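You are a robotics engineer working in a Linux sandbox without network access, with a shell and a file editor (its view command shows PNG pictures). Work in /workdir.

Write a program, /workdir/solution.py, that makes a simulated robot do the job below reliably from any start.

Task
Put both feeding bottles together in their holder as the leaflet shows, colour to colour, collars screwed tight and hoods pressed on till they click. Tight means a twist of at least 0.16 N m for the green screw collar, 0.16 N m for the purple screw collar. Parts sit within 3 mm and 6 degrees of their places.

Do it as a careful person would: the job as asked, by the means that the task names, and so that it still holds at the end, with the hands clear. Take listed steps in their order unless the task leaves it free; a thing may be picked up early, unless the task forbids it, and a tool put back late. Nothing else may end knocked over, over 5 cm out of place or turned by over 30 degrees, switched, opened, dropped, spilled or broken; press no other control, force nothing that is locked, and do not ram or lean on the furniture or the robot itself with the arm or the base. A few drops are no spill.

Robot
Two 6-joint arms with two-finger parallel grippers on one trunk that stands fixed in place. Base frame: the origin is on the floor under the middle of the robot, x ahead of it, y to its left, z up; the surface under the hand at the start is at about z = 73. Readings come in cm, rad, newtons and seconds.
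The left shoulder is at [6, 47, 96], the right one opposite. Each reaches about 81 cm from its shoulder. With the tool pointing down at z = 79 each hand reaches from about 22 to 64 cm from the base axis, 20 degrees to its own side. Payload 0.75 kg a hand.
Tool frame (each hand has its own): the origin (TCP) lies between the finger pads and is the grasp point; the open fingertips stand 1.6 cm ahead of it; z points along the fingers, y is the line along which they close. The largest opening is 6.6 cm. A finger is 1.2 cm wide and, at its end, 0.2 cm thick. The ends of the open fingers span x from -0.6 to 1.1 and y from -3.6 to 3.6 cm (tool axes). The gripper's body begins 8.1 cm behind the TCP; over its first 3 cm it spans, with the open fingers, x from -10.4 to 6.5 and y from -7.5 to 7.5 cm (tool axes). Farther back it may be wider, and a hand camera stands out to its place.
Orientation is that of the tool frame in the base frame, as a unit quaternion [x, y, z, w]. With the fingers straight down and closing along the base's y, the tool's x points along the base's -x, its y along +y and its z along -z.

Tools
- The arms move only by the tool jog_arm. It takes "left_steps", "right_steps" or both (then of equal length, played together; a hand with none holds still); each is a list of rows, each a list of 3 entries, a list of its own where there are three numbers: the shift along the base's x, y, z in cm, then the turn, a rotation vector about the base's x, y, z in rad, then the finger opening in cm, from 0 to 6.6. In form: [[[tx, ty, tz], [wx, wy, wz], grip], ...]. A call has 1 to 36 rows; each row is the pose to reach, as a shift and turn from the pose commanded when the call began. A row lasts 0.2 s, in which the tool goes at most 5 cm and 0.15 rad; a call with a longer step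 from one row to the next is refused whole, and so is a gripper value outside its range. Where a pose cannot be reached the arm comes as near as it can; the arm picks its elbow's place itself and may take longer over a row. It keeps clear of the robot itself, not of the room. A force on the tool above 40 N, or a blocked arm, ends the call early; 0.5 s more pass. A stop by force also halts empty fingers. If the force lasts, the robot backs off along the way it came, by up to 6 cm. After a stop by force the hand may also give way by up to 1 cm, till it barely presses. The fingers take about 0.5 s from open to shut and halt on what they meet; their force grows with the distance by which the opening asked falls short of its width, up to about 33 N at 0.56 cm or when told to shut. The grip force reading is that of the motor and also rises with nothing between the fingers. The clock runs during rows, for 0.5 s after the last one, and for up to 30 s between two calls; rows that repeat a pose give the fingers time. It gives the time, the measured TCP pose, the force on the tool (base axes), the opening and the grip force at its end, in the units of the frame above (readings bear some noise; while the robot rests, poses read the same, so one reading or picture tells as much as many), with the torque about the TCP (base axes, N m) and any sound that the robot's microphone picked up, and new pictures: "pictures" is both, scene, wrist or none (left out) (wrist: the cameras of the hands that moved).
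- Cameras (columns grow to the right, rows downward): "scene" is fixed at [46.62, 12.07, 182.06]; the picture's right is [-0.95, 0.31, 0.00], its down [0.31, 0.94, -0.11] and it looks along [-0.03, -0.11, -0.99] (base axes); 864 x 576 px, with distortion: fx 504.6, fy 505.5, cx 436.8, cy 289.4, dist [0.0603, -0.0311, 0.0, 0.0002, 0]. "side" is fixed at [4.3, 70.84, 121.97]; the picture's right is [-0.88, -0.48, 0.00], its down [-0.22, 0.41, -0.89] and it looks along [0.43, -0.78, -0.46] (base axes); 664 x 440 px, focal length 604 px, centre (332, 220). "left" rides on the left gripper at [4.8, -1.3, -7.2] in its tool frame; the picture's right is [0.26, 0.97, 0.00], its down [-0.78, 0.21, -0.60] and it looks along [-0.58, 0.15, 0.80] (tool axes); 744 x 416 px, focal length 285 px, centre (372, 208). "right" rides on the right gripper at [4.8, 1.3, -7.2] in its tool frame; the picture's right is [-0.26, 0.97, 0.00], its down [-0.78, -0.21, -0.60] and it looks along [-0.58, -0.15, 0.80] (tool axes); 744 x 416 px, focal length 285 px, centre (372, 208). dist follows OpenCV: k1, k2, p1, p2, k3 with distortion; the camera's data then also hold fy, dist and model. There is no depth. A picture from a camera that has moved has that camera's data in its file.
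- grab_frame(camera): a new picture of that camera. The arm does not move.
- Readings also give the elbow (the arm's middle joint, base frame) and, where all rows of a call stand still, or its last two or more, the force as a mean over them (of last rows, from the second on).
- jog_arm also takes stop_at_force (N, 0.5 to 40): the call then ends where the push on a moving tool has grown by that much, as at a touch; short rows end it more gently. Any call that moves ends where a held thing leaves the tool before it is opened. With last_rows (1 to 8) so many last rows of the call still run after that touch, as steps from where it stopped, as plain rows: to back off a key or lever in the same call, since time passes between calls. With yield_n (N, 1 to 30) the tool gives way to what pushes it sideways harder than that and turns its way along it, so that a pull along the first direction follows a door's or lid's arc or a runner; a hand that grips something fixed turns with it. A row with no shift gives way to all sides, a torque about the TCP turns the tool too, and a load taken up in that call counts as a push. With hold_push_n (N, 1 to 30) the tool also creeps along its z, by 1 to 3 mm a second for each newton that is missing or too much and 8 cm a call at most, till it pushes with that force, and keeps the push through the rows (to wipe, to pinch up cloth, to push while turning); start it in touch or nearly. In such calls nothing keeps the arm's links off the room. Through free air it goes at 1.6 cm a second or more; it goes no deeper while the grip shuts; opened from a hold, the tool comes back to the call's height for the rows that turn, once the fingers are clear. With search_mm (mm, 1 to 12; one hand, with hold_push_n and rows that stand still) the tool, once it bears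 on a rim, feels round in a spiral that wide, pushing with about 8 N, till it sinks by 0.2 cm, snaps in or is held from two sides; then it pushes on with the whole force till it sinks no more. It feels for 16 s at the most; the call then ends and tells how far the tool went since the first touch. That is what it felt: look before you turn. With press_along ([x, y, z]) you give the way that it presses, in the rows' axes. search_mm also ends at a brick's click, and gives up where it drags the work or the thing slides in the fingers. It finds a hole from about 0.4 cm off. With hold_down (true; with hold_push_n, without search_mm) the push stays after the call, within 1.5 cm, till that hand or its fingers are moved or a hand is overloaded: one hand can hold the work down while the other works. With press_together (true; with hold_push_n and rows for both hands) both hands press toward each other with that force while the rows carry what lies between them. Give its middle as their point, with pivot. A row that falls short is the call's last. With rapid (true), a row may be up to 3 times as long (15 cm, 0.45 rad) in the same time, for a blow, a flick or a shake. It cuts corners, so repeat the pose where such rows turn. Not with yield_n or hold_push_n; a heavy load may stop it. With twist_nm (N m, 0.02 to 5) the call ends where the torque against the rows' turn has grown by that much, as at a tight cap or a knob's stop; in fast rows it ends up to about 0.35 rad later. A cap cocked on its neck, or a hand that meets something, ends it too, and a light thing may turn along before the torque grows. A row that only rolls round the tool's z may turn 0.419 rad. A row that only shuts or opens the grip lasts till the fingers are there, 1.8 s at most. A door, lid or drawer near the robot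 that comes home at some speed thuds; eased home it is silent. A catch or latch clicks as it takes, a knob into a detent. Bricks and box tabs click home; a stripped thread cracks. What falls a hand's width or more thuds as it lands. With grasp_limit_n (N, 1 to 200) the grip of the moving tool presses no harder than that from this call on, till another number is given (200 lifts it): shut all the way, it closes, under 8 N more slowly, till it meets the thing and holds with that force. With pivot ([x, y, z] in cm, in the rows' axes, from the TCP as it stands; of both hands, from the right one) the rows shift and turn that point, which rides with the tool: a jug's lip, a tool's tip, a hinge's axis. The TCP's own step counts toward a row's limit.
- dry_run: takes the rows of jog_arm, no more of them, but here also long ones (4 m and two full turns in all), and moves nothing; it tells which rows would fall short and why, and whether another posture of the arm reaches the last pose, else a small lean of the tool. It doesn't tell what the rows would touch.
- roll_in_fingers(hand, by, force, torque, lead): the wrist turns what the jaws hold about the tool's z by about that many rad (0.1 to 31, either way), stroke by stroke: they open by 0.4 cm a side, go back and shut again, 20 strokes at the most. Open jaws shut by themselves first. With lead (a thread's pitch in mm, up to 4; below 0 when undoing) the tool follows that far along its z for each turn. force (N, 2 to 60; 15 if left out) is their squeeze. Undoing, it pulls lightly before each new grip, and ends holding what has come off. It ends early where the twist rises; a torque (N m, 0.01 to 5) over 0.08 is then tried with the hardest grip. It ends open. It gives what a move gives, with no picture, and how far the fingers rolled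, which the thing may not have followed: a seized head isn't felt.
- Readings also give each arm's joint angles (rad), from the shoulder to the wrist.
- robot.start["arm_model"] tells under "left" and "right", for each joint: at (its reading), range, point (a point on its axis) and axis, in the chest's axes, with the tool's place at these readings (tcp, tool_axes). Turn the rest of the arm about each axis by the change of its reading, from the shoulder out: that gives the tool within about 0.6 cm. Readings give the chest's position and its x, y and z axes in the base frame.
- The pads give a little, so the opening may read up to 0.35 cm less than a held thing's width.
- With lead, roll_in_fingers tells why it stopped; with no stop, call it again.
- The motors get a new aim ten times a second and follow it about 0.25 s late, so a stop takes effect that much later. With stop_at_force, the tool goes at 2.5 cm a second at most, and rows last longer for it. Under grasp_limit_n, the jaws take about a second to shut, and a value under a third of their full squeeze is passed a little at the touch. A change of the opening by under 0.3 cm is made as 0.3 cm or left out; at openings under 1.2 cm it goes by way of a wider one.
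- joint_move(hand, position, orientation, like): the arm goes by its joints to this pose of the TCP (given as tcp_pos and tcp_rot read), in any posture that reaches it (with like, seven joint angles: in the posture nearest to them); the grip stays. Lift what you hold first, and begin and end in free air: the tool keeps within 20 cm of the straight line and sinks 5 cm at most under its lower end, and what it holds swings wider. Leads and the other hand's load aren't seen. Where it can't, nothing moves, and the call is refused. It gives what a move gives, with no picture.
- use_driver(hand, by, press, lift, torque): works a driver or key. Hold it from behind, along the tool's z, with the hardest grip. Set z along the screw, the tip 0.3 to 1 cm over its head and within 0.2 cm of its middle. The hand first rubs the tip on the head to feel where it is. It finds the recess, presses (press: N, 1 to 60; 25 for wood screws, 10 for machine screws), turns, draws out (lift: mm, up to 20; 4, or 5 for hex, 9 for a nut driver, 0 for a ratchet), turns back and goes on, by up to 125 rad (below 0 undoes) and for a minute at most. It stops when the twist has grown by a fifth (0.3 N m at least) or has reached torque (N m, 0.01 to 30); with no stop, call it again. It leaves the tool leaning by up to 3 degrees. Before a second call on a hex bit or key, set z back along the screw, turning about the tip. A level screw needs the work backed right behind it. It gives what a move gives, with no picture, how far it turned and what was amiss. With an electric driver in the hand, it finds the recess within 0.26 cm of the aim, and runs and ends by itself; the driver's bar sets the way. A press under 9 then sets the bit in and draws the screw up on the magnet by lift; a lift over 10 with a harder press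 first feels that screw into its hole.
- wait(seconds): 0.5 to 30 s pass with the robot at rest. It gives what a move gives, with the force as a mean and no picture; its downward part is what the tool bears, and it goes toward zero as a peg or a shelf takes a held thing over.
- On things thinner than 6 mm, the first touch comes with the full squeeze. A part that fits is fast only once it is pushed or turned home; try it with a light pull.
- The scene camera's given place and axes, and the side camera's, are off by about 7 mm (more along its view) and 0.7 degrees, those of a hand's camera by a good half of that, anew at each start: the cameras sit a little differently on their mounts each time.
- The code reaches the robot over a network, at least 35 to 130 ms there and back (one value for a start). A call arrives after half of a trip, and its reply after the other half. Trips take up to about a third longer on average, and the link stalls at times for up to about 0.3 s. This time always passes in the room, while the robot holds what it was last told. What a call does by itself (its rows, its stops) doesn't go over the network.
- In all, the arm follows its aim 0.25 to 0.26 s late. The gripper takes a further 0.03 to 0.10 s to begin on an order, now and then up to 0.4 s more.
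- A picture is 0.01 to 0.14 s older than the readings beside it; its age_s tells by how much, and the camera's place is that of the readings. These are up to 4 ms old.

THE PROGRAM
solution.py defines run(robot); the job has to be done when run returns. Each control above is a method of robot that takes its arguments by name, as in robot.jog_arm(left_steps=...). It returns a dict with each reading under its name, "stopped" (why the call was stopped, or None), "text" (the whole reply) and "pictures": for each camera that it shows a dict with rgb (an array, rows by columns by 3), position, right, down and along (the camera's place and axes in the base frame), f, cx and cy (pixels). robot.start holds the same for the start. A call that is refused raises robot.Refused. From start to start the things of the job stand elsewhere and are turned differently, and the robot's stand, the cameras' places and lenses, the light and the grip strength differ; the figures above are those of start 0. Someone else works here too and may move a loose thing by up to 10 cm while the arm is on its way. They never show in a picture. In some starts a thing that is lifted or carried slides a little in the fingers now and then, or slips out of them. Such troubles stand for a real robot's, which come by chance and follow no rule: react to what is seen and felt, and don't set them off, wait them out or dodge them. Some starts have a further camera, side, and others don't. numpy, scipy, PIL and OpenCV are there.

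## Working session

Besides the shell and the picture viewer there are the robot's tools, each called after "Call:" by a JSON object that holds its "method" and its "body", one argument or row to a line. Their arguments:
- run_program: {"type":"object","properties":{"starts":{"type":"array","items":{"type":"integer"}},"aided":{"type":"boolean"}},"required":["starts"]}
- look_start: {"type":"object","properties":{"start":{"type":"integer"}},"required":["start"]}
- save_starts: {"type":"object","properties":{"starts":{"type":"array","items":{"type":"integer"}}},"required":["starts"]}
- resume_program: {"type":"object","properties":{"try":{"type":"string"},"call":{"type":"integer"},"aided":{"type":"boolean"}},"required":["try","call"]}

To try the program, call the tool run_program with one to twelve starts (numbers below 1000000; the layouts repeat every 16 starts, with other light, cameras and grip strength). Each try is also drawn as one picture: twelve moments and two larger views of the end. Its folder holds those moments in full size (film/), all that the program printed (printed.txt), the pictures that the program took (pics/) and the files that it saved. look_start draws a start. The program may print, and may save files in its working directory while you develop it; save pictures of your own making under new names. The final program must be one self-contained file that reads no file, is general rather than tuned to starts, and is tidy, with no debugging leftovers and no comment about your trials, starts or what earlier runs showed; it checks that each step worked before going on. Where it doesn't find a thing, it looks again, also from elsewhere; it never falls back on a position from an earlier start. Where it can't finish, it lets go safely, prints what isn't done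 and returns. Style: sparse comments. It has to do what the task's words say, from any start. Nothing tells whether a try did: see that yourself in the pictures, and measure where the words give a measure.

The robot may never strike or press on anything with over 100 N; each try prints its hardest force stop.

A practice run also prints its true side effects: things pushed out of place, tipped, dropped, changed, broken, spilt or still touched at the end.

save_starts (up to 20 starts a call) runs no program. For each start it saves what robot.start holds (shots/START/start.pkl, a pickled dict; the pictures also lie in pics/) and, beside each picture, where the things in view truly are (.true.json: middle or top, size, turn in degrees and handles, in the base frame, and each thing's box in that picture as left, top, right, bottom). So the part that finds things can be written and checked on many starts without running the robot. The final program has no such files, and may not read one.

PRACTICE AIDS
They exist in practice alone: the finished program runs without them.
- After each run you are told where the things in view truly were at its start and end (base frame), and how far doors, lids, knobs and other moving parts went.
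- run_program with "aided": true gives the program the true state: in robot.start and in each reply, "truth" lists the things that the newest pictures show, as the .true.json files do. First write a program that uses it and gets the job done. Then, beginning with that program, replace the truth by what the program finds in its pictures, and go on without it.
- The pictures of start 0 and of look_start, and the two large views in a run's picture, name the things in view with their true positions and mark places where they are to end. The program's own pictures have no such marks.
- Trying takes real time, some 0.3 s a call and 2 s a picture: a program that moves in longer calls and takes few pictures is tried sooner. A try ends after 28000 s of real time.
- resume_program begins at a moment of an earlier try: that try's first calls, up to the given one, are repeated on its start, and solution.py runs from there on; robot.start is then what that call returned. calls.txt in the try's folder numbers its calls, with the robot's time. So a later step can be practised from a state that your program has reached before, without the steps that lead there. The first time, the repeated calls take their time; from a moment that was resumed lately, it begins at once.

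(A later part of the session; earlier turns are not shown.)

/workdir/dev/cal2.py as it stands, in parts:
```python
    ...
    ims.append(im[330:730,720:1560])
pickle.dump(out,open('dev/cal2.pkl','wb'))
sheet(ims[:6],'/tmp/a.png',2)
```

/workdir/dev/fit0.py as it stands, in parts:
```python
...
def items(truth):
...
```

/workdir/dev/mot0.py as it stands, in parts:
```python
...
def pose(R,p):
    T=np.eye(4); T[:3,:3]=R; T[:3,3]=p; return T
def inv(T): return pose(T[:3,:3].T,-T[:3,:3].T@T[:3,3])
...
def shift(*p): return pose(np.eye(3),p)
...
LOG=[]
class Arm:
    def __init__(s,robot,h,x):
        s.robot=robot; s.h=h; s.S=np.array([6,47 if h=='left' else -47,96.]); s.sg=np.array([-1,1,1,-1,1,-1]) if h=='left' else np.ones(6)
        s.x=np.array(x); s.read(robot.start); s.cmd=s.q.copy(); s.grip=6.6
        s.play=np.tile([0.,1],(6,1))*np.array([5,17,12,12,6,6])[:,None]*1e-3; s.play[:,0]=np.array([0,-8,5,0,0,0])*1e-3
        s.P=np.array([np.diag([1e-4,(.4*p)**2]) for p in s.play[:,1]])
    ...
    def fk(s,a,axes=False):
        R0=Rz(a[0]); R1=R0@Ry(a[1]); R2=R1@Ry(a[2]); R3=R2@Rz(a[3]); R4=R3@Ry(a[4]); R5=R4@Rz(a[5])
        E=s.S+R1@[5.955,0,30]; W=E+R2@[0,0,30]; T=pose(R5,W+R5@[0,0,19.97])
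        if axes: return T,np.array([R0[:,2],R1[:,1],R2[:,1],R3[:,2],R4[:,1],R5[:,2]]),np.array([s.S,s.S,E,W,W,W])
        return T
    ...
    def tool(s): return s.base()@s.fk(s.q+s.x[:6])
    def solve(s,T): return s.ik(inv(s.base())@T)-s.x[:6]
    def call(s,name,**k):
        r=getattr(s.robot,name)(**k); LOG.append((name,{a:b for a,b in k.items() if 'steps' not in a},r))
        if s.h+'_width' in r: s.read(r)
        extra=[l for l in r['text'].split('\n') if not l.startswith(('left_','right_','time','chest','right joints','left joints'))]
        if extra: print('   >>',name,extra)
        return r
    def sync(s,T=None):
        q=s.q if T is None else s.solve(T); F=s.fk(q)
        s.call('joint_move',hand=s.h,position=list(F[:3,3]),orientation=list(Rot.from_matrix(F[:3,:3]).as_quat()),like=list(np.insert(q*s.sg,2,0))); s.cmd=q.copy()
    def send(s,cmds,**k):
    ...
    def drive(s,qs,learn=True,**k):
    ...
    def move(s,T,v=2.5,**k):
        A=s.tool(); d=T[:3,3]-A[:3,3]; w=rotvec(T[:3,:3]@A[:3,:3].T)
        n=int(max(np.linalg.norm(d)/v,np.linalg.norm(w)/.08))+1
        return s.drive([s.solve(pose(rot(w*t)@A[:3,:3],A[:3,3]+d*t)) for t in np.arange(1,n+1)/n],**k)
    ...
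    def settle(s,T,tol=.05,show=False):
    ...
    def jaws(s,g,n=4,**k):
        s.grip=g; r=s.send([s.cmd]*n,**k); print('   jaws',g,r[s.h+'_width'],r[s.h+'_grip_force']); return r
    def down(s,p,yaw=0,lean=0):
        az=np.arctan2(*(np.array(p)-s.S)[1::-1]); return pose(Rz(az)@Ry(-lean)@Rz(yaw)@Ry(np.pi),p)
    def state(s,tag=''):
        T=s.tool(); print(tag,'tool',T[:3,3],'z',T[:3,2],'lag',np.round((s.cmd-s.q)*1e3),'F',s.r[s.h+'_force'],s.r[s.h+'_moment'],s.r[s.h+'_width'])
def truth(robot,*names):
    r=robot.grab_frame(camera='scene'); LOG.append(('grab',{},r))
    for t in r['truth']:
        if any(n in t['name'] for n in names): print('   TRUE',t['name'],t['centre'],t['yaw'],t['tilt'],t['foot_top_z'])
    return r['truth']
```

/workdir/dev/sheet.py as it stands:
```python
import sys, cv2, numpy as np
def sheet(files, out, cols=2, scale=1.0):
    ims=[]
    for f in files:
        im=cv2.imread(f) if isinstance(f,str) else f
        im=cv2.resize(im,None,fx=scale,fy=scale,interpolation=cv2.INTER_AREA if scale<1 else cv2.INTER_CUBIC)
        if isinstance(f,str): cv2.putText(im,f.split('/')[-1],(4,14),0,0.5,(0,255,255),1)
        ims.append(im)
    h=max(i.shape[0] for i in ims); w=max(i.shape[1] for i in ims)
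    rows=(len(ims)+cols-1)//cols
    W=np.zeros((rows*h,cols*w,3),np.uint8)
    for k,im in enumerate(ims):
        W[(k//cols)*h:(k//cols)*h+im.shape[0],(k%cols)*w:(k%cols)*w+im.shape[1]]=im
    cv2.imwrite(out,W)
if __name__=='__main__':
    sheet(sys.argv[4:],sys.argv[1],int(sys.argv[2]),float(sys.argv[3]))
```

```bash
cd /workdir; python3 - <<'E'
import pickle,numpy as np,json,glob
c=pickle.load(open('dev/cal2.pkl','rb'))
CAL={s:{h:np.round(c[(('002' if s==0 else '003')+f'_start{s}',h)][0],5).tolist() for h in('left','right')} for s in (0,9,11,15)}
open('dev/cals.py','w').write('CALS='+repr(CAL)+'\n')
seen={}
for f in glob.glob(f'shots/15/pics/*.true.json'):
    for x in json.load(open(f))['things']: seen[(x['name'],tuple(x['centre']))]=x
for x in seen.values(): print({k:v for k,v in x.items() if 'box' not in k})
E
cat > /tmp/exp.py <<'E'
def go(robot):
    CAL=CALS[15]
    L,R=(Arm(robot,h,CAL[h]) for h in('left','right'))
    R.sync(R.down([30,-40,100])); L.sync(L.down([37,45,100]))
    tr=truth(robot,'holder')
    def find(n,side):
        t=[t for t in tr if n in t['name'] and t['centre'][1]*side>5 and 'board' not in t['name']][0]
        return np.array([*t['centre'][:2],t['foot_top_z'][0]])
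    h=[t for t in tr if 'holder' in t['name']][0]; a=np.radians(h['yaw']); ax=np.array([np.cos(a),np.sin(a),0]); c=np.array([*h['centre'][:2],74.05])
    def pick(A,b,dz,dx=0,limit=200,op=6.6):
        G=A.down(b+[0,0,dz])@shift(-dx,0,0); A.grip=op
        A.move(shift(0,0,97-G[2,3])@G); A.move(shift(0,0,4)@G); A.settle(shift(0,0,4)@G); A.send([A.cmd],pictures='wrist')
        A.move(G,v=1); A.settle(G); A.jaws(0,pictures='wrist',grasp_limit_n=limit); A.state('gripped'); held=inv(A.tool())@pose(np.eye(3),b)
        A.move(shift(0,0,100-G[2,3])@G,pictures='wrist'); return held
    def place(A,held,p,dzs,names,op=6.6):
        G=A.down(p); G[:3,3]=p-G[:3,:3]@held[:3,3]
        A.move(shift(0,0,max(100-G[2,3],dzs[0]+2))@G); A.move(shift(0,0,dzs[0])@G,v=1.5); A.settle(shift(0,0,dzs[0])@G); A.send([A.cmd],pictures='wrist'); truth(robot,*names)
        for dz in dzs[1:]:
            A.move(shift(0,0,dz)@G,v=.7,learn=False); A.state(f'dz {dz}')
        A.send([A.cmd],pictures='wrist'); truth(robot,*names)
        A.jaws(op); A.move(shift(0,0,5)@A.tool(),v=1,pictures='wrist'); truth(robot,*names); A.move(shift(0,0,100-G[2,3])@G)
    ring=c-4.8*ax
    held=pick(L,find('banded',1),10.3); place(L,held,ring,[3.3,2,.5,-.3],['green banded','holder'])
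    ring=np.array([*[t for t in truth(robot) if 'green banded' in t['name']][0]['centre'][:2],74.05])
    held=pick(L,find('vent',1),9.25,.3,op=4); place(L,held,ring+[0,0,3.6],[8,4,1.5,.5,0,-.5],['vent'],op=4)
    held=pick(L,find('amber',1),2.1,.2,10); place(L,held,ring+[0,0,11.05],[2.5,1,.3,-.2],['amber'])
    held=pick(L,find('collar',1),2.1); place(L,held,ring+[0,0,9.0],[7,4,2.5,1.5,1,.5,0],['green screw','amber'])
def run(robot):
    try: go(robot)
    finally: pickle.dump(LOG,open('log.pkl','wb'))
E
cat dev/mot0.py dev/cals.py /tmp/exp.py > solution.py
sed -i 's/np.array(\[5,17,12,12,6,6\])/np.array([4,12,10,5,4,4])/' solution.py dev/mot0.py
```

```text
{'name': 'twin bottle holder', 'centre': [40.2, -1.8, 74.8], 'size': [19.0, 8.5, 3.5], 'yaw': -76.0, 'tilt': 0, 'foot_top_z': [73.0, 76.5]}
{'name': 'green banded bottle', 'centre': [54.1, 41.5, 79.2], 'size': [5.1, 5.1, 10.8], 'yaw': -13.0, 'tilt': 0, 'foot_top_z': [73.8, 84.6]}
{'name': 'blue vent tube', 'centre': [54.5, 26.0, 78.2], 'size': [3.9, 3.9, 8.8], 'yaw': -90.0, 'tilt': 0, 'foot_top_z': [73.8, 82.6]}
{'name': 'amber teat', 'centre': [46.5, 30.9, 75.8], 'size': [3.9, 3.9, 4.0], 'yaw': 109.0, 'tilt': 0, 'foot_top_z': [73.8, 77.8]}
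{'name': 'purple banded bottle', 'centre': [50.9, -27.3, 79.2], 'size': [5.1, 5.1, 10.8], 'yaw': -72.0, 'tilt': 0, 'foot_top_z': [73.8, 84.6]}
{'name': 'blue vent tube', 'centre': [53.2, -19.7, 78.2], 'size': [3.9, 3.9, 8.8], 'yaw': -171.0, 'tilt': 0, 'foot_top_z': [73.8, 82.6]}
{'name': 'amber teat', 'centre': [44.3, -19.9, 75.8], 'size': [3.9, 3.9, 4.0], 'yaw': -21.0, 'tilt': 0, 'foot_top_z': [73.8, 77.8]}
{'name': 'green screw collar', 'centre': [34.7, 28.3, 74.3], 'size': [5.0, 5.0, 2.6], 'yaw': -62.0, 'tilt': 0, 'foot_top_z': [73.0, 75.7]}
{'name': 'green teat hood', 'centre': [35.7, 44.7, 75.1], 'size': [4.9, 4.9, 4.3], 'yaw': 138.0, 'tilt': 0, 'foot_top_z': [73.0, 77.3]}
{'name': 'purple screw collar', 'centre': [34.1, -23.1, 74.3], 'size': [5.0, 5.0, 2.6], 'yaw': 110.0, 'tilt': 0, 'foot_top_z': [73.0, 75.7]}
{'name': 'purple teat hood', 'centre': [63.8, -26.8, 75.1], 'size': [4.9, 4.9, 4.3], 'yaw': 78.0, 'tilt': 0, 'foot_top_z': [73.0, 77.3]}
{'name': 'green bottle board', 'centre': [48.5, 32.0, 74.9], 'size': [20.0, 21.0, 3.8], 'yaw': -90.0, 'tilt': 0, 'foot_top_z': [73.0, 76.8]}
```

Call:
{"method": "run_program", "body": {
  "starts": [15],
  "aided": true
}}

```text
start 15: the program ran to its end; ended at 191 s after 139 calls; force stops 0; side effects: none; picture: runs/006_start15/film.png
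truly, at the start (base frame, cm): twin bottle holder middle [40.2, -1.8, 74.8], turned -76.0 degrees; green banded bottle middle [54.1, 41.5, 79.2], turned -13.0 degrees; blue vent tube middle [54.5, 26.0, 78.2], turned -90.0 degrees; amber teat middle [46.5, 30.9, 75.8], turned 109.0 degrees; purple banded bottle middle [50.9, -27.3, 79.2], turned -72.0 degrees; blue vent tube middle [53.2, -19.7, 78.2], turned -171.0 degrees; amber teat middle [44.3, -19.9, 75.8], turned -21.0 degrees; green screw collar middle [34.7, 28.3, 74.3], turned -62.0 degrees; green teat hood middle [35.7, 44.7, 75.1], turned 138.0 degrees; purple screw collar middle [34.1, -23.1, 74.3], turned 110.0 degrees; purple teat hood middle [63.8, -26.8, 75.1], turned 78.0 degrees; green bottle board middle [48.5, 32.0, 74.9], turned -90.0 degrees
truly, at the end (base frame, cm): twin bottle holder middle [40.3, -1.8, 74.8], turned -76.0 degrees; green banded bottle middle [39.2, 2.8, 79.5], turned -64.0 degrees; blue vent tube middle [39.2, 2.8, 82.1], turned -116.0 degrees; amber teat middle [39.3, 2.8, 87.2], turned 84.0 degrees; purple banded bottle middle [50.9, -27.3, 79.2], turned -72.0 degrees; blue vent tube middle [53.2, -19.7, 78.2], turned -171.0 degrees; amber teat middle [44.3, -19.9, 75.8], turned -21.0 degrees; green screw collar middle [39.4, 2.5, 86.2], turned -88.0 degrees; green teat hood middle [35.7, 44.7, 75.1], turned 138.0 degrees; purple screw collar middle [34.1, -23.1, 74.3], turned 110.0 degrees; purple teat hood middle [63.8, -26.8, 75.1], turned 78.0 degrees; purple bottle board middle [49.5, -26.0, 74.9], turned -90.0 degrees; green bottle board middle [48.3, 32.1, 74.9], turned -90.0 degrees; feeding bottle leaflet middle [80.7, 5.8, 86.3], turned -99.0 degrees
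 -0.] F [-0.6, 0.9, 2.0] [0.03, -0.1, -0.05] 2.54
   settled 5 [ 0.15 -0.05  0.08 -0.5  -0.52  0.07]
   TRUE amber teat [39.1, 2.9, 89.4] 78.0 1 [87.3, 91.4]
   TRUE amber teat [44.3, -19.9, 75.8] -21.0 0 [73.8, 77.8]
dz 1 tool [39.22  2.8  88.39] z [ 0. -0. -1.] lag [-0. -3.  2.  0. -6. -3.] F [1.1, -1.5, 10.1] [0.09, 0.0, 0.01] 2.34
dz 0.3 tool [39.2   3.   87.12] z [-0.    0.01 -1.  ] lag [ -0. -13.   2.  -2. -11.  -3.] F [-2.3, 2.6, 0.1] [-0.07, 0.0, 0.01] 2.84
dz -0.2 tool [39.3   2.83 86.98] z [ 0.  0. -1.] lag [ -0. -11.   9.  -6. -12.  -3.] F [1.8, -0.4, 6.3] [0.19, -0.02, -0.02] 2.84
   TRUE amber teat [39.1, 2.9, 87.2] 78.0 0 [85.2, 89.2]
   TRUE amber teat [44.3, -19.9, 75.8] -21.0 0 [73.8, 77.8]
   jaws 6.6 6.6 0.1
   TRUE amber teat [39.1, 2.9, 87.2] 78.0 0 [85.2, 89.2]
   TRUE amber teat [44.3, -19.9, 75.8] -21.0 0 [73.8, 77.8]
   settled 5 [-0.01 -0.01  0.05 -0.2  -0.08  0.08]
   settled 1 [ 0.03 -0.01  0.03 -0.12  0.    0.28]
   jaws 0 4.82 29.6
gripped tool [34.8  28.26 75.17] z [ 0. -0. -1.] lag [ -3. -27.  -3.  -6.   1.   4.] F [1.8, -0.3, 0.5] [0.01, 0.06, -0.02] 4.82
   settled 3 [ 0.01  0.   -0.01  0.24 -0.17 -0.07]
   TRUE amber teat [39.1, 2.9, 87.2] 78.0 0 [85.2, 89.2]
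   TRUE amber teat [44.3, -19.9, 75.8] -21.0 0 [73.8, 77.8]
   TRUE green screw collar [39.2, 2.7, 91.2] -86.0 4 [89.7, 92.8]
dz 4 tool [39.25  2.63 89.27] z [-0.  0. -1.] lag [  4. -16.   6.  -2. -11.   0.] F [0.6, -1.0, 0.9] [0.07, 0.01, 0.06] 4.8
dz 2.5 tool [39.29  2.6  87.76] z [ 0. -0. -1.] lag [  5. -13.   1.  -2.  -3.  -7.] F [-1.3, 1.7, 1.1] [0.01, 0.01, -0.02] 4.8
dz 1.5 tool [39.44  2.46 87.56] z [ 0.01 -0.01 -1.  ] lag [  5.  -4.  11.  -4. -11.  -8.] F [-0.2, -1.8, 10.2] [0.35, 0.04, 0.02] 4.8
dz 1 tool [39.41  2.43 87.44] z [ 0.02 -0.02 -1.  ] lag [ 5.  8.  1. -3. -2. -8.] F [-1.4, 0.5, 10.5] [0.2, -0.07, -0.02] 4.8
dz 0.5 tool [39.53  2.47 87.31] z [ 0.02 -0.02 -1.  ] lag [  3.  10.   9.  -3. -13.  -6.] F [-2.9, 4.6, 13.5] [0.28, -0.02, -0.06] 4.82
dz 0 tool [39.64  2.44 87.07] z [ 0.02 -0.03 -1.  ] lag [ 1. 18.  5. -1. -7. -2.] F [-1.4, 1.7, 17.3] [0.18, 0.18, 0.03] 4.82
   TRUE amber teat [39.5, 2.6, 87.2] 84.0 1 [85.1, 89.2]
   TRUE amber teat [44.3, -19.9, 75.8] -21.0 0 [73.8, 77.8]
   TRUE green screw collar [39.6, 2.3, 86.2] -88.0 20 [83.8, 88.6]
   jaws 6.6 6.6 0.1
   TRUE amber teat [39.3, 2.8, 87.2] 84.0 0 [85.2, 89.2]
   TRUE amber teat [44.3, -19.9, 75.8] -21.0 0 [73.8, 77.8]
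   TRUE green screw collar [39.4, 2.5, 86.2] -88.0 19 [83.8, 88.6]
```

```bash
cd /workdir; cut -c1-200 runs/006_start15/printed.txt | grep -v "44.3, -19.9\|53.2, -19.7" | head -62; ls runs/006_start15/pics; python3 dev/sheet.py /tmp/a.png 3 0.7 $(ls runs/006_start15/pics/*left.png | tail -24 | tail -18)
```

```text
   TRUE twin bottle holder [40.2, -1.8, 74.8] -76.0 0 [73.0, 76.5]
   settled 1 [-0.02 -0.01 -0.2  -0.03  0.68 -0.17]
   settled 5 [-0.04 -0.03 -0.07  0.14  0.26  0.03]
   jaws 0 3.82 29.8
gripped tool [54.28 41.45 84.71] z [ 0.01  0.   -1.  ] lag [ -2. -22.  -6.  -0.  -1.  -4.] F [1.0, -0.4, -0.1] [-0.05, 0.0, -0.05] 3.82
   settled 5 [-0.07  0.06 -0.37 -0.29  0.06  0.12]
   TRUE twin bottle holder [40.2, -1.8, 74.8] -76.0 0 [73.0, 76.5]
   TRUE green banded bottle [39.2, 2.6, 82.4] -64.0 0 [77.0, 87.9]
dz 2 tool [39.28  2.67 87.2 ] z [ 0.   -0.01 -1.  ] lag [ 2. -7. -9.  4.  1. -3.] F [-1.5, 0.9, 3.1] [0.03, 0.06, -0.01] 3.82
dz 0.5 tool [39.22  2.76 85.69] z [-0. -0. -1.] lag [ -5.  -6. -12.   4.  -2.  -3.] F [0.7, -0.1, 1.1] [0.11, 0.13, 0.0] 3.82
dz -0.3 tool [39.33  2.5  85.25] z [ 0.01 -0.01 -1.  ] lag [ -4.  -5. -12.   2.  -3.  -3.] F [0.0, 0.4, 2.1] [0.18, 0.23, -0.02] 3.82
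   TRUE twin bottle holder [40.3, -1.8, 74.8] -76.0 0 [73.0, 76.5]
   TRUE green banded bottle [39.3, 2.6, 79.8] -64.0 3 [74.2, 85.3]
   jaws 6.6 6.6 0.0
   TRUE twin bottle holder [40.3, -1.8, 74.8] -76.0 0 [73.0, 76.5]
   TRUE green banded bottle [39.2, 2.8, 79.5] -64.0 0 [74.1, 84.9]
   settled 4 [-0.01 -0.05  0.11  0.41 -0.6  -0.31]
   settled 5 [ 0.05  0.01  0.1   0.28 -0.6   0.03]
   jaws 0 1.04 29.9
gripped tool [54.81 25.86 83.15] z [ 0.01  0.   -1.  ] lag [ 5. -7. -7.  1.  1. -5.] F [-1.2, 0.4, 3.7] [-0.03, -0.01, -0.02] 1.04
   settled 4 [-0.05 -0.02 -0.16  0.47 -0.   -0.07]
   TRUE blue vent tube [39.3, 2.7, 90.0] -120.0 1 [85.5, 94.4]
dz 4 tool [39.58  2.48 91.47] z [-0. -0. -1.] lag [  4. -33.  -5.  -1.  -4.   0.] F [3.6, -6.2, 0.1] [0.05, -0.01, 0.01] 1.04
dz 1.5 tool [39.56  2.42 88.52] z [-0.  0. -1.] lag [ -1. -12.  -1.   1.  -5.   0.] F [1.2, -0.5, 0.8] [0.02, 0.02, -0.02] 1.04
dz 0.5 tool [39.6   2.44 87.83] z [ 0.  0. -1.] lag [ -1. -34.  -4.  -1.  -4.   0.] F [3.8, -5.5, 0.6] [0.04, 0.01, 0.0] 1.04
dz 0 tool [39.56  2.42 87.13] z [-0.  0. -1.] lag [ -1. -11.   1.  -3.  -8.   0.] F [0.8, -0.4, 1.4] [0.05, 0.02, 0.02] 1.04
dz -0.5 tool [39.54  2.39 87.05] z [-0. -0. -1.] lag [ -1. -32.  -3.  -1.  -8.   0.] F [4.5, -4.2, 1.5] [0.14, 0.07, -0.03] 1.04
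   TRUE blue vent tube [39.3, 2.6, 82.1] -120.0 0 [77.7, 86.5]
   jaws 4 3.96 0.2
   TRUE blue vent tube [39.2, 2.8, 82.1] -120.0 0 [77.7, 86.5]
   settled 5 [ 0.04  0.01  0.03  0.62 -1.23 -0.2 ]
   settled 5 [ 0.09 -0.01 -0.03 -0.33 -0.17 -0.09]
   jaws 0 2.54 7.0
gripped tool [46.56 30.89 75.61] z [-0.01 -0.   -1.  ] lag [  3. -10. -11.  -4.   3.  -0.] F [-0.6, 0.9, 2.0] [0.03, -0.1, -0.05] 2.54
   settled 5 [ 0.15 -0.05  0.08 -0.5  -0.52  0.07]
   TRUE amber teat [39.1, 2.9, 89.4] 78.0 1 [87.3, 91.4]
dz 1 tool [39.22  2.8  88.39] z [ 0. -0. -1.] lag [-0. -3.  2.  0. -6. -3.] F [1.1, -1.5, 10.1] [0.09, 0.0, 0.01] 2.34
dz 0.3 tool [39.2   3.   87.12] z [-0.    0.01 -1.  ] lag [ -0. -13.   2.  -2. -11.  -3.] F [-2.3, 2.6, 0.1] [-0.07, 0.0, 0.01] 2.84
dz -0.2 tool [39.3   2.83 86.98] z [ 0.  0. -1.] lag [ -0. -11.   9.  -6. -12.  -3.] F [1.8, -0.4, 6.3] [0.19, -0.02, -0.02] 2.84
   TRUE amber teat [39.1, 2.9, 87.2] 78.0 0 [85.2, 89.2]
   jaws 6.6 6.6 0.1
   TRUE amber teat [39.1, 2.9, 87.2] 78.0 0 [85.2, 89.2]
   settled 5 [-0.01 -0.01  0.05 -0.2  -0.08  0.08]
   settled 1 [ 0.03 -0.01  0.03 -0.12  0.    0.28]
   jaws 0 4.82 29.6
gripped tool [34.8  28.26 75.17] z [ 0. -0. -1.] lag [ -3. -27.  -3.  -6.   1.   4.] F [1.8, -0.3, 0.5] [0.01, 0.06, -0.02] 4.82
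   settled 3 [ 0.01  0.   -0.01  0.24 -0.17 -0.07]
   TRUE amber teat [39.1, 2.9, 87.2] 78.0 0 [85.2, 89.2]
   TRUE green screw collar [39.2, 2.7, 91.2] -86.0 4 [89.7, 92.8]
dz 4 tool [39.25  2.63 89.27] z [-0.  0. -1.] lag [  4. -16.   6.  -2. -11.   0.] F [0.6, -1.0, 0.9] [0.07, 0.01, 0.06] 4.8
dz 2.5 tool [39.29  2.6  87.76] z [ 0. -0. -1.] lag [  5. -13.   1.  -2.  -3.  -7.] F [-1.3, 1.7, 1.1] [0.01, 0.01, -0.02] 4.8
dz 1.5 tool [39.44  2.46 87.56] z [ 0.01 -0.01 -1.  ] lag [  5.  -4.  11.  -4. -11.  -8.] F [-0.2, -1.8, 10.2] [0.35, 0.04, 0.02] 4.8
dz 1 tool [39.41  2.43 87.44] z [ 0.02 -0.02 -1.  ] lag [ 5.  8.  1. -3. -2. -8.] F [-1.4, 0.5, 10.5] [0.2, -0.07, -0.02] 4.8
dz 0.5 tool [39.53  2.47 87.31] z [ 0.02 -0.02 -1.  ] lag [  3.  10.   9.  -3. -13.  -6.] F [-2.9, 4.6, 13.5] [0.28, -0.02, -0.06] 4.82
dz 0 tool [39.64  2.44 87.07] z [ 0.02 -0.03 -1.  ] lag [ 1. 18.  5. -1. -7. -2.] F [-1.4, 1.7, 17.3] [0.18, 0.18, 0.03] 4.82
   TRUE amber teat [39.5, 2.6, 87.2] 84.0 1 [85.1, 89.2]
   TRUE green screw collar [39.6, 2.3, 86.2] -88.0 20 [83.8, 88.6]
   jaws 6.6 6.6 0.1
   TRUE amber teat [39.3, 2.8, 87.2] 84.0 0 [85.2, 89.2]
   TRUE green screw collar [39.4, 2.5, 86.2] -88.0 19 [83.8, 88.6]
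000_left.json
000_left.png
000_right.json
000_right.png
000_scene.json
000_scene.png
000_side.json
000_side.png
003_scene.json
003_scene.png
008_left.json
008_left.png
017_left.json
017_left.png
018_left.json
018_left.png
030_left.json
030_left.png
031_scene.json
031_scene.png
035_left.json
035_left.png
037_scene.json
037_scene.png
039_left.json
039_left.png
040_scene.json
040_scene.png
042_scene.json
042_scene.png
050_left.json
050_left.png
059_left.json
059_left.png
060_left.json
060_left.png
069_left.json
069_left.png
070_scene.json
070_scene.png
077_left.json
077_left.png
078_scene.json
078_scene.png
080_left.json
080_left.png
081_scene.json
081_scene.png
093_left.json
093_left.png
102_left.json
102_left.png
104_left.json
104_left.png
114_left.json
114_left.png
116_scene.json
116_scene.png
120_left.json
120_left.png
121_scene.json
121_scene.png
123_left.json
123_left.png
124_scene.json
124_scene.png
135_left.json
135_left.png
139_left.json
139_left.png
140_left.json
140_left.png
147_left.json
147_left.png
148_scene.json
148_scene.png
155_left.json
155_left.png
157_scene.json
157_scene.png
159_left.json
159_left.png
160_scene.json
160_scene.png
```

View /tmp/a.png

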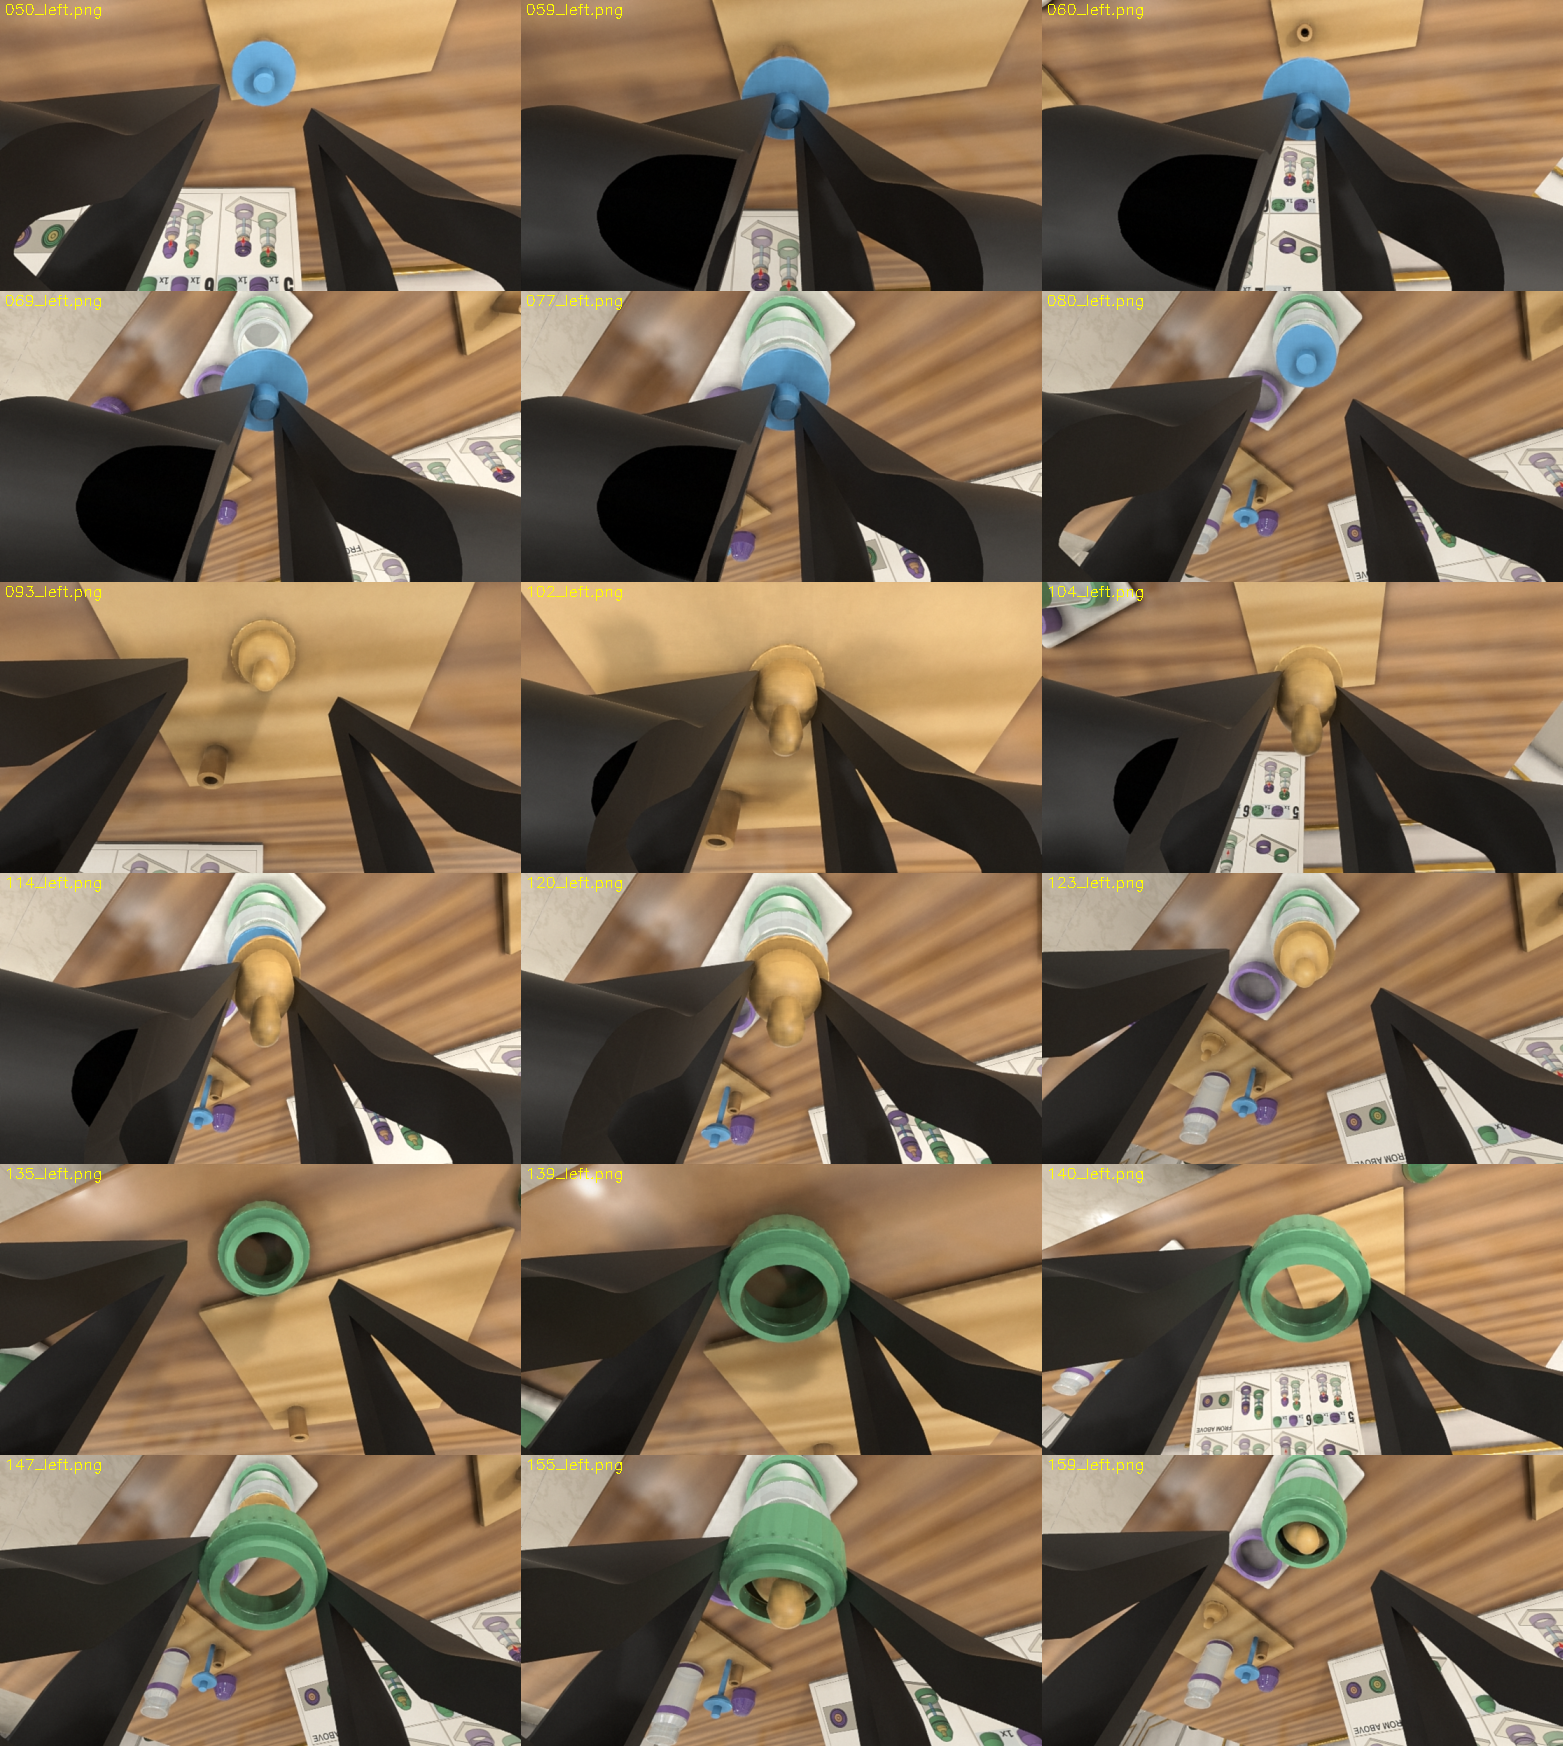

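```bash
cd /workdir; tail -3 runs/006_start15/calls.txt | cut -c1-200; cat > /tmp/exp.py <<'E'
def go(robot):
    CAL=CALS[15]
    L,R=(Arm(robot,h,CAL[h]) for h in('left','right'))
    p=np.array([39.2,2.8,0])
    L.sync(); L.move(L.down(p+[0,0,94],yaw=1.57)); 
    for yaw,z in ((1.57,86.7),(0,86.)):
        G=L.down(p+[0,0,z],yaw=yaw); L.move(shift(0,0,3)@G); L.settle(shift(0,0,3)@G); L.move(G,v=1); L.settle(G)
        L.jaws(0,grasp_limit_n=5,pictures='wrist'); L.state('g'); truth(robot,'green screw','green banded')
        L.jaws(6.6,pictures='wrist'); truth(robot,'green screw')
def run(robot):
    try: go(robot)
    finally: pickle.dump(LOG,open('log.pkl','wb'))
E
cat dev/mot0.py dev/cals.py /tmp/exp.py > solution.py
```

```text
137 188.8 s jog_arm
138 189.0 s grab_frame
139 190.8 s jog_arm
```

Call:
{"method": "resume_program", "body": {
  "try": "006_start15",
  "call": 139,
  "aided": true
}}

```text
start 15: the program ran to its end; ended at 231 s after 29 calls; force stops 0; side effects: none; picture: runs/007_start15/film.png
truly, at the start (base frame, cm): twin bottle holder middle [40.2, -1.8, 74.8], turned -76.0 degrees; green banded bottle middle [54.1, 41.5, 79.2], turned -13.0 degrees; blue vent tube middle [54.5, 26.0, 78.2], turned -90.0 degrees; amber teat middle [46.5, 30.9, 75.8], turned 109.0 degrees; purple banded bottle middle [50.9, -27.3, 79.2], turned -72.0 degrees; blue vent tube middle [53.2, -19.7, 78.2], turned -171.0 degrees; amber teat middle [44.3, -19.9, 75.8], turned -21.0 degrees; green screw collar middle [34.7, 28.3, 74.3], turned -62.0 degrees; green teat hood middle [35.7, 44.7, 75.1], turned 138.0 degrees; purple screw collar middle [34.1, -23.1, 74.3], turned 110.0 degrees; purple teat hood middle [63.8, -26.8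, 75.1], turned 78.0 degrees; green bottle board middle [48.5, 32.0, 74.9], turned -90.0 degrees
truly, at the end (base frame, cm): twin bottle holder middle [40.3, -1.8, 74.8], turned -76.0 degrees; green banded bottle middle [39.2, 2.8, 79.5], turned -64.0 degrees; blue vent tube middle [39.2, 2.7, 82.1], turned -115.0 degrees; amber teat middle [39.3, 2.7, 87.2], turned 85.0 degrees; purple banded bottle middle [50.9, -27.3, 79.2], turned -72.0 degrees; blue vent tube middle [53.2, -19.7, 78.2], turned -171.0 degrees; amber teat middle [44.3, -19.9, 75.8], turned -21.0 degrees; green screw collar middle [39.4, 2.5, 86.1], turned -86.0 degrees; green teat hood middle [35.7, 44.7, 75.1], turned 138.0 degrees; purple screw collar middle [34.1, -23.1, 74.3], turned 110.0 degrees; purple teat hood middle [63.8, -26.8, 75.1], turned 78.0 degrees; purple bottle board middle [49.5, -26.0, 74.9], turned -90.0 degrees; green bottle board middle [48.3, 32.1, 74.9], turned -90.0 degrees; feeding bottle leaflet middle [80.7, 5.8, 86.3], turned -99.0 degrees
   settled 5 [ 0.05 -0.05  0.11 -0.27 -0.06  0.04]
   settled 5 [-0.02 -0.09  0.12 -0.85 -0.15  0.14]
   jaws 0 5.24 3.7
g tool [39.17  2.95 86.81] z [ 0. -0. -1.] lag [  0. -30. -18.   2.   2.  -0.] F [1.4, -2.5, 0.4] [0.06, -0.01, 0.0] 5.24
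   TRUE green banded bottle [39.1, 2.9, 79.6] -64.0 2 [74.1, 85.1]
   TRUE green screw collar [39.2, 2.8, 86.3] -87.0 17 [84.1, 88.6]
   jaws 6.6 6.6 0.1
   TRUE green screw collar [39.4, 2.6, 86.2] -88.0 17 [83.9, 88.4]
   settled 1 [ 0.02 -0.   -0.14  0.28  0.35 -0.01]
   settled 2 [-0.01  0.01 -0.04  0.33  0.1  -0.14]
   jaws 0 4.88 6.0
g tool [39.18  2.63 85.96] z [-0. -0. -1.] lag [ -3. -13.  -7.  -3.  -1.  -4.] F [-0.5, -0.3, 1.7] [0.05, 0.04, -0.01] 4.88
   TRUE green banded bottle [39.1, 2.8, 79.5] -64.0 0 [74.1, 84.9]
   TRUE green screw collar [39.3, 2.5, 86.2] -87.0 17 [83.9, 88.5]
   jaws 6.6 6.56 0.1
   TRUE green screw collar [39.4, 2.5, 86.1] -86.0 17 [83.9, 88.4]
```

```bash
cd /workdir; sed -n 104,116p runs/006_start15/calls.txt | cut -c1-100; cat > /tmp/exp.py <<'E'
def go(robot):
    CAL=CALS[15]
    L,R=(Arm(robot,h,CAL[h]) for h in('left','right'))
    L.sync(); L.move(shift(0,0,3)@L.tool()); A=L
    b=np.array([34.7,28.3,73]); G=A.down(b+[0,0,1.85])@shift(-.1,0,0)
    A.move(shift(0,0,97-G[2,3])@G); A.move(shift(0,0,4)@G); A.settle(shift(0,0,4)@G)
    A.move(G,v=1); A.settle(G); A.jaws(0,pictures='wrist',grasp_limit_n=200); A.state('gripped')
    A.move(shift(0,0,100-G[2,3])@G,pictures='wrist')
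    G=A.down([39.1,2.8,88.1]); A.move(shift(0,0,12)@G); A.move(shift(0,0,1)@G,v=1.5); A.settle(shift(0,0,1)@G)
    def off():
        t=truth(robot,'green screw','green banded'); c=[np.array([x for x in t if n in x['name'] and x['centre'][2]>80][0]['centre']) for n in('green screw','amber')]
        return (c[1]-c[0])*[1,1,0]
    for dz in (.3,0):
        d=off(); G[:2,3]=(A.tool()[:3,3]+d)[:2]; A.settle(shift(0,0,dz)@G,tol=.03)
    off(); A.send([A.cmd],pictures='wrist')
    for dz in (-.5,-1,-1.5,-2,-2.5):
        A.move(shift(0,0,dz)@G,v=.7,learn=False); A.state(f'dz {dz}'); off()
    A.send([A.cmd],pictures='wrist')
    A.jaws(6.,pictures='wrist'); off()
def run(robot):
    try: go(robot)
    finally: pickle.dump(LOG,open('log.pkl','wb'))
E
cat dev/mot0.py dev/cals.py /tmp/exp.py > solution.py
```

```text
104 140.9 s jog_arm
105 143.0 s jog_arm
106 143.2 s grab_frame
107 144.8 s jog_arm
108 147.9 s jog_arm
109 150.3 s jog_arm
110 151.4 s jog_arm
111 152.5 s jog_arm
112 153.6 s jog_arm
113 154.6 s jog_arm
114 155.7 s jog_arm
115 156.7 s jog_arm
116 157.6 s jog_arm
```

Call:
{"method": "resume_program", "body": {
  "try": "006_start15",
  "call": 108,
  "aided": true
}}

```text
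start 15: the program ran to its end; ended at 202 s after 49 calls; force stops 0; side effects: none; picture: runs/008_start15/film.png
truly, at the start (base frame, cm): twin bottle holder middle [40.2, -1.8, 74.8], turned -76.0 degrees; green banded bottle middle [54.1, 41.5, 79.2], turned -13.0 degrees; blue vent tube middle [54.5, 26.0, 78.2], turned -90.0 degrees; amber teat middle [46.5, 30.9, 75.8], turned 109.0 degrees; purple banded bottle middle [50.9, -27.3, 79.2], turned -72.0 degrees; blue vent tube middle [53.2, -19.7, 78.2], turned -171.0 degrees; amber teat middle [44.3, -19.9, 75.8], turned -21.0 degrees; green screw collar middle [34.7, 28.3, 74.3], turned -62.0 degrees; green teat hood middle [35.7, 44.7, 75.1], turned 138.0 degrees; purple screw collar middle [34.1, -23.1, 74.3], turned 110.0 degrees; purple teat hood middle [63.8, -26.8, 75.1], turned 78.0 degrees; green bottle board middle [48.5, 32.0, 74.9], turned -90.0 degrees
truly, at the end (base frame, cm): twin bottle holder middle [40.2, -1.8, 74.8], turned -75.0 degrees; green banded bottle middle [39.0, 2.9, 79.5], turned -64.0 degrees; blue vent tube middle [39.0, 2.8, 82.1], turned -120.0 degrees; amber teat middle [39.0, 2.8, 87.2], turned 76.0 degrees; purple banded bottle middle [50.9, -27.3, 79.2], turned -72.0 degrees; blue vent tube middle [53.2, -19.7, 78.2], turned -171.0 degrees; amber teat middle [44.3, -19.9, 75.8], turned -21.0 degrees; green screw collar middle [39.0, 2.9, 85.5], turned -86.0 degrees; green teat hood middle [35.7, 44.7, 75.1], turned 138.0 degrees; purple screw collar middle [34.1, -23.1, 74.3], turned 110.0 degrees; purple teat hood middle [63.8, -26.8, 75.1], turned 78.0 degrees; purple bottle board middle [49.5, -26.0, 74.9], turned -90.0 degrees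; green bottle board middle [48.3, 32.1, 74.9], turned -90.0 degrees; feeding bottle leaflet middle [80.7, 5.8, 86.3], turned -99.0 degrees
   settled 4 [-0.03 -0.    0.01  0.02  0.25  0.19]
   settled 5 [-0.   -0.03  0.01 -0.26 -0.39  0.13]
   jaws 0 4.84 30.0
gripped tool [34.73 28.14 74.86] z [ 0.   -0.01 -1.  ] lag [ -3. -25.  -4.   9.  -1.  -8.] F [2.1, -2.0, -0.4] [0.04, 0.0, 0.03] 4.84
   settled 2 [-0.02  0.02 -0.18  0.17 -0.37  0.  ]
   TRUE green banded bottle [39.2, 2.8, 79.5] -64.0 0 [74.1, 84.9]
   TRUE green screw collar [39.0, 2.8, 88.1] -86.0 3 [86.6, 89.6]
   settled 5 [-0.    0.01  0.03  0.73 -0.45 -0.17]
   TRUE green banded bottle [39.2, 2.8, 79.5] -64.0 0 [74.1, 84.9]
   TRUE green screw collar [39.1, 3.0, 87.6] -86.0 4 [86.1, 89.1]
   settled 5 [ 0.01 -0.1  -0.16  0.41 -0.69  0.11]
   TRUE green banded bottle [39.2, 2.8, 79.5] -64.0 0 [74.1, 84.9]
   TRUE green screw collar [39.1, 2.8, 87.2] -86.0 3 [85.7, 88.7]
dz -0.5 tool [39.11  2.74 87.82] z [-0.  0. -1.] lag [  4. -12.   3.  -2. -10.  -1.] F [-1.7, 0.5, 0.3] [0.07, -0.04, 0.02] 4.8
   TRUE green banded bottle [39.2, 2.8, 79.5] -64.0 0 [74.1, 84.9]
   TRUE green screw collar [39.0, 2.8, 87.0] -87.0 3 [85.5, 88.5]
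dz -1 tool [39.15  2.79 87.06] z [ 0. -0. -1.] lag [  4. -10. -10.  -5.   5.  -1.] F [0.3, -1.5, 0.2] [0.04, 0.01, -0.08] 4.8
   TRUE green banded bottle [39.2, 2.8, 79.5] -64.0 0 [74.1, 84.9]
   TRUE green screw collar [39.1, 2.9, 86.3] -86.0 3 [84.8, 87.8]
dz -1.5 tool [39.11  2.76 86.75] z [ 0. -0. -1.] lag [ 4. -7. -8. -2.  2.  9.] F [0.9, -0.8, 1.5] [0.06, 0.0, 0.01] 4.8
   TRUE green banded bottle [39.1, 2.8, 79.5] -64.0 0 [74.1, 84.9]
   TRUE green screw collar [39.0, 2.8, 86.0] -86.0 3 [84.5, 87.5]
dz -2 tool [39.15  2.73 86.25] z [ 0. -0. -1.] lag [ 3. -9. -4. -0. -0.  9.] F [0.0, -0.4, 2.0] [0.01, -0.05, -0.02] 4.8
   TRUE green banded bottle [39.0, 2.9, 79.5] -64.0 1 [74.1, 85.0]
   TRUE green screw collar [39.1, 2.8, 85.5] -86.0 1 [84.1, 86.9]
dz -2.5 tool [39.16  2.78 86.19] z [ 0. -0. -1.] lag [  3.  -4.   1.   0. -12.   4.] F [0.5, 0.1, 9.5] [0.18, 0.19, 0.03] 4.8
   TRUE green banded bottle [39.0, 2.8, 79.5] -64.0 1 [74.1, 85.0]
   TRUE green screw collar [39.1, 2.8, 85.5] -86.0 1 [84.1, 86.9]
   jaws 6.0 6.0 0.2
   TRUE green banded bottle [39.0, 2.9, 79.5] -64.0 0 [74.1, 84.9]
   TRUE green screw collar [39.0, 2.9, 85.5] -86.0 0 [84.1, 86.8]
```

```bash
cd /workdir; tail -2 runs/008_start15/calls.txt | cut -c1-100; cat > /tmp/exp.py <<'E'
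def go(robot):
    CAL=CALS[15]
    L,R=(Arm(robot,h,CAL[h]) for h in('left','right'))
    A=L
    for i in range(4):
        r=A.call('roll_in_fingers',hand='left',by=6.3,force=20,torque=.25,lead=3); A.state('rolled'); print(A.q); truth(robot,'green screw','green banded','holder')
def run(robot):
    try: go(robot)
    finally: pickle.dump(LOG,open('log.pkl','wb'))
E
cat dev/mot0.py dev/cals.py /tmp/exp.py > solution.py
```

```text
156 201.3 s jog_arm
157 201.5 s grab_frame
```

Call:
{"method": "resume_program", "body": {
  "try": "008_start15",
  "call": 157,
  "aided": true
}}

```text
start 15: the program ran to its end; ended at 414 s after 8 calls; force stops 0; side effects: none; picture: runs/009_start15/film.png
truly, at the start (base frame, cm): twin bottle holder middle [40.2, -1.8, 74.8], turned -76.0 degrees; green banded bottle middle [54.1, 41.5, 79.2], turned -13.0 degrees; blue vent tube middle [54.5, 26.0, 78.2], turned -90.0 degrees; amber teat middle [46.5, 30.9, 75.8], turned 109.0 degrees; purple banded bottle middle [50.9, -27.3, 79.2], turned -72.0 degrees; blue vent tube middle [53.2, -19.7, 78.2], turned -171.0 degrees; amber teat middle [44.3, -19.9, 75.8], turned -21.0 degrees; green screw collar middle [34.7, 28.3, 74.3], turned -62.0 degrees; green teat hood middle [35.7, 44.7, 75.1], turned 138.0 degrees; purple screw collar middle [34.1, -23.1, 74.3], turned 110.0 degrees; purple teat hood middle [63.8, -26.8, 75.1], turned 78.0 degrees; green bottle board middle [48.5, 32.0, 74.9], turned -90.0 degrees
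truly, at the end (base frame, cm): twin bottle holder middle [40.3, -1.9, 74.8], turned -76.0 degrees; green banded bottle middle [39.1, 2.8, 79.5], turned 155.0 degrees; blue vent tube middle [39.2, 2.9, 82.1], turned 103.0 degrees; amber teat middle [39.1, 2.9, 87.2], turned -62.0 degrees; purple banded bottle middle [50.9, -27.3, 79.2], turned -72.0 degrees; blue vent tube middle [53.2, -19.7, 78.2], turned -171.0 degrees; amber teat middle [44.3, -19.9, 75.8], turned -21.0 degrees; green screw collar middle [39.1, 2.8, 85.1], turned 101.0 degrees; green teat hood middle [35.7, 44.7, 75.1], turned 138.0 degrees; purple screw collar middle [34.1, -23.1, 74.3], turned 110.0 degrees; purple teat hood middle [63.8, -26.8, 75.1], turned 78.0 degrees; purple bottle board middle [49.5, -26.0, 74.9], turned -90.0 degrees; green bottle board middle [48.3, 32.1, 74.9], turned -90.0 degrees; feeding bottle leaflet middle [80.7, 5.8, 86.3], turned -99.0 degrees
   >> roll_in_fingers ['fingers rolled: 6.301', 'strokes: 4']
rolled tool [39.2   2.42 87.66] z [ 0.    0.01 -1.  ] lag [    5.   -11.    77.    -5.   -79. -1094.] F [-0.6, 0.8, -0.7] [-0.04, -0.03, 0.01] 6.6
[-0.93  0.81  0.91 -0.02  1.42  1.07]
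   TRUE twin bottle holder [40.3, -1.8, 74.8] -76.0 0 [73.0, 76.5]
   TRUE green banded bottle [39.3, 2.8, 79.5] 82.0 0 [74.1, 84.9]
   TRUE green screw collar [39.3, 2.8, 85.4] -84.0 0 [84.0, 86.7]
   >> roll_in_fingers ['fingers rolled: 5.445', 'strokes: 6']
rolled tool [38.87  2.63 86.41] z [ 0.    0.02 -1.  ] lag [   12.   -14.    40.   -17.   -49. -2637.] F [4.5, -3.9, 0.5] [0.0, 0.05, 0.0] 6.6
[-0.93  0.81  0.95 -0.01  1.39  2.62]
   TRUE twin bottle holder [40.3, -1.8, 74.8] -76.0 0 [73.0, 76.5]
   TRUE green banded bottle [39.2, 2.9, 79.5] -33.0 0 [74.1, 84.9]
   TRUE green screw collar [39.2, 2.9, 85.2] -33.0 0 [83.9, 86.5]
   >> roll_in_fingers ['fingers rolled: 3.927', 'strokes: 4']
rolled tool [39.26  2.48 84.97] z [ 0.01  0.02 -1.  ] lag [   10.   -40.    40.   -23.   -18. -2623.] F [0.3, 0.5, -0.1] [-0.07, 0.01, 0.06] 6.6
[-0.93  0.84  0.95 -0.    1.36  2.6 ]
   TRUE twin bottle holder [40.3, -1.9, 74.8] -76.0 0 [73.0, 76.5]
   TRUE green banded bottle [39.2, 2.9, 79.5] 126.0 0 [74.1, 84.9]
   TRUE green screw collar [39.2, 2.9, 85.2] 102.0 0 [83.8, 86.5]
   >> roll_in_fingers ['fingers rolled: 6.283', 'strokes: 3']
rolled tool [39.42  2.46 85.05] z [ 0.01  0.02 -1.  ] lag [    8.   -47.    56.   -23.   -30. -2611.] F [-2.1, 3.8, 1.1] [0.04, -0.01, 0.04] 6.6
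[-0.93  0.85  0.93 -0.    1.37  2.59]
   TRUE twin bottle holder [40.3, -1.9, 74.8] -76.0 0 [73.0, 76.5]
   TRUE green banded bottle [39.1, 2.8, 79.5] 155.0 0 [74.1, 84.9]
   TRUE green screw collar [39.1, 2.8, 85.1] 101.0 0 [83.8, 86.5]
```

```bash
cd /workdir; cat > /tmp/exp.py <<'E'
def go(robot):
    CAL=CALS[15]
    L,R=(Arm(robot,h,CAL[h]) for h in('left','right'))
    A=L; A.grip=6.; A.sync()
    def tr():
        r=robot.grab_frame(camera='scene'); o={}
        for t in r['truth']:
            for n in('green screw','green banded','holder'):
                if n in t['name']: o[n]=t
        print('      ',[(n,t['centre'],t['yaw'],t['tilt']) for n,t in o.items()],(o['green screw']['yaw']-o['green banded']['yaw'])%360 if len(o)==3 else '')
    for k in range(3):
        G=A.down([39.05,2.85,86.2-.25*k],yaw=2.4); print(A.solve(G))
        q=A.solve(G); A.drive([A.q+(q-A.q)*t for t in np.linspace(0,1,16)[1:]]); A.settle(G)
        A.jaws(0); A.state('grip')
        for i in range(6):
            z=A.fk(A.cmd)[:3,2]
            rows=[[[0,0,0],list(z*.2*j),0] for j in (1,2,3,4,4,4)]
            r=A.call('jog_arm',left_steps=rows,hold_push_n=15); A.cmd[5]+=.8
            print(k,i,A.tool()[:3,3],np.round(A.q[5],3),np.round((A.cmd-A.q)[5]*1e3),r['left_force'],r['left_moment']); 
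            if i%2: tr()
        A.jaws(6.); A.sync()
def run(robot):
    try: go(robot)
    finally: pickle.dump(LOG,open('log.pkl','wb'))
E
cat dev/mot0.py dev/cals.py /tmp/exp.py > solution.py; sed -i "s/'left joints'))/'left joints','left mean','right mean'))/" solution.py
```

```text
(no output)
```

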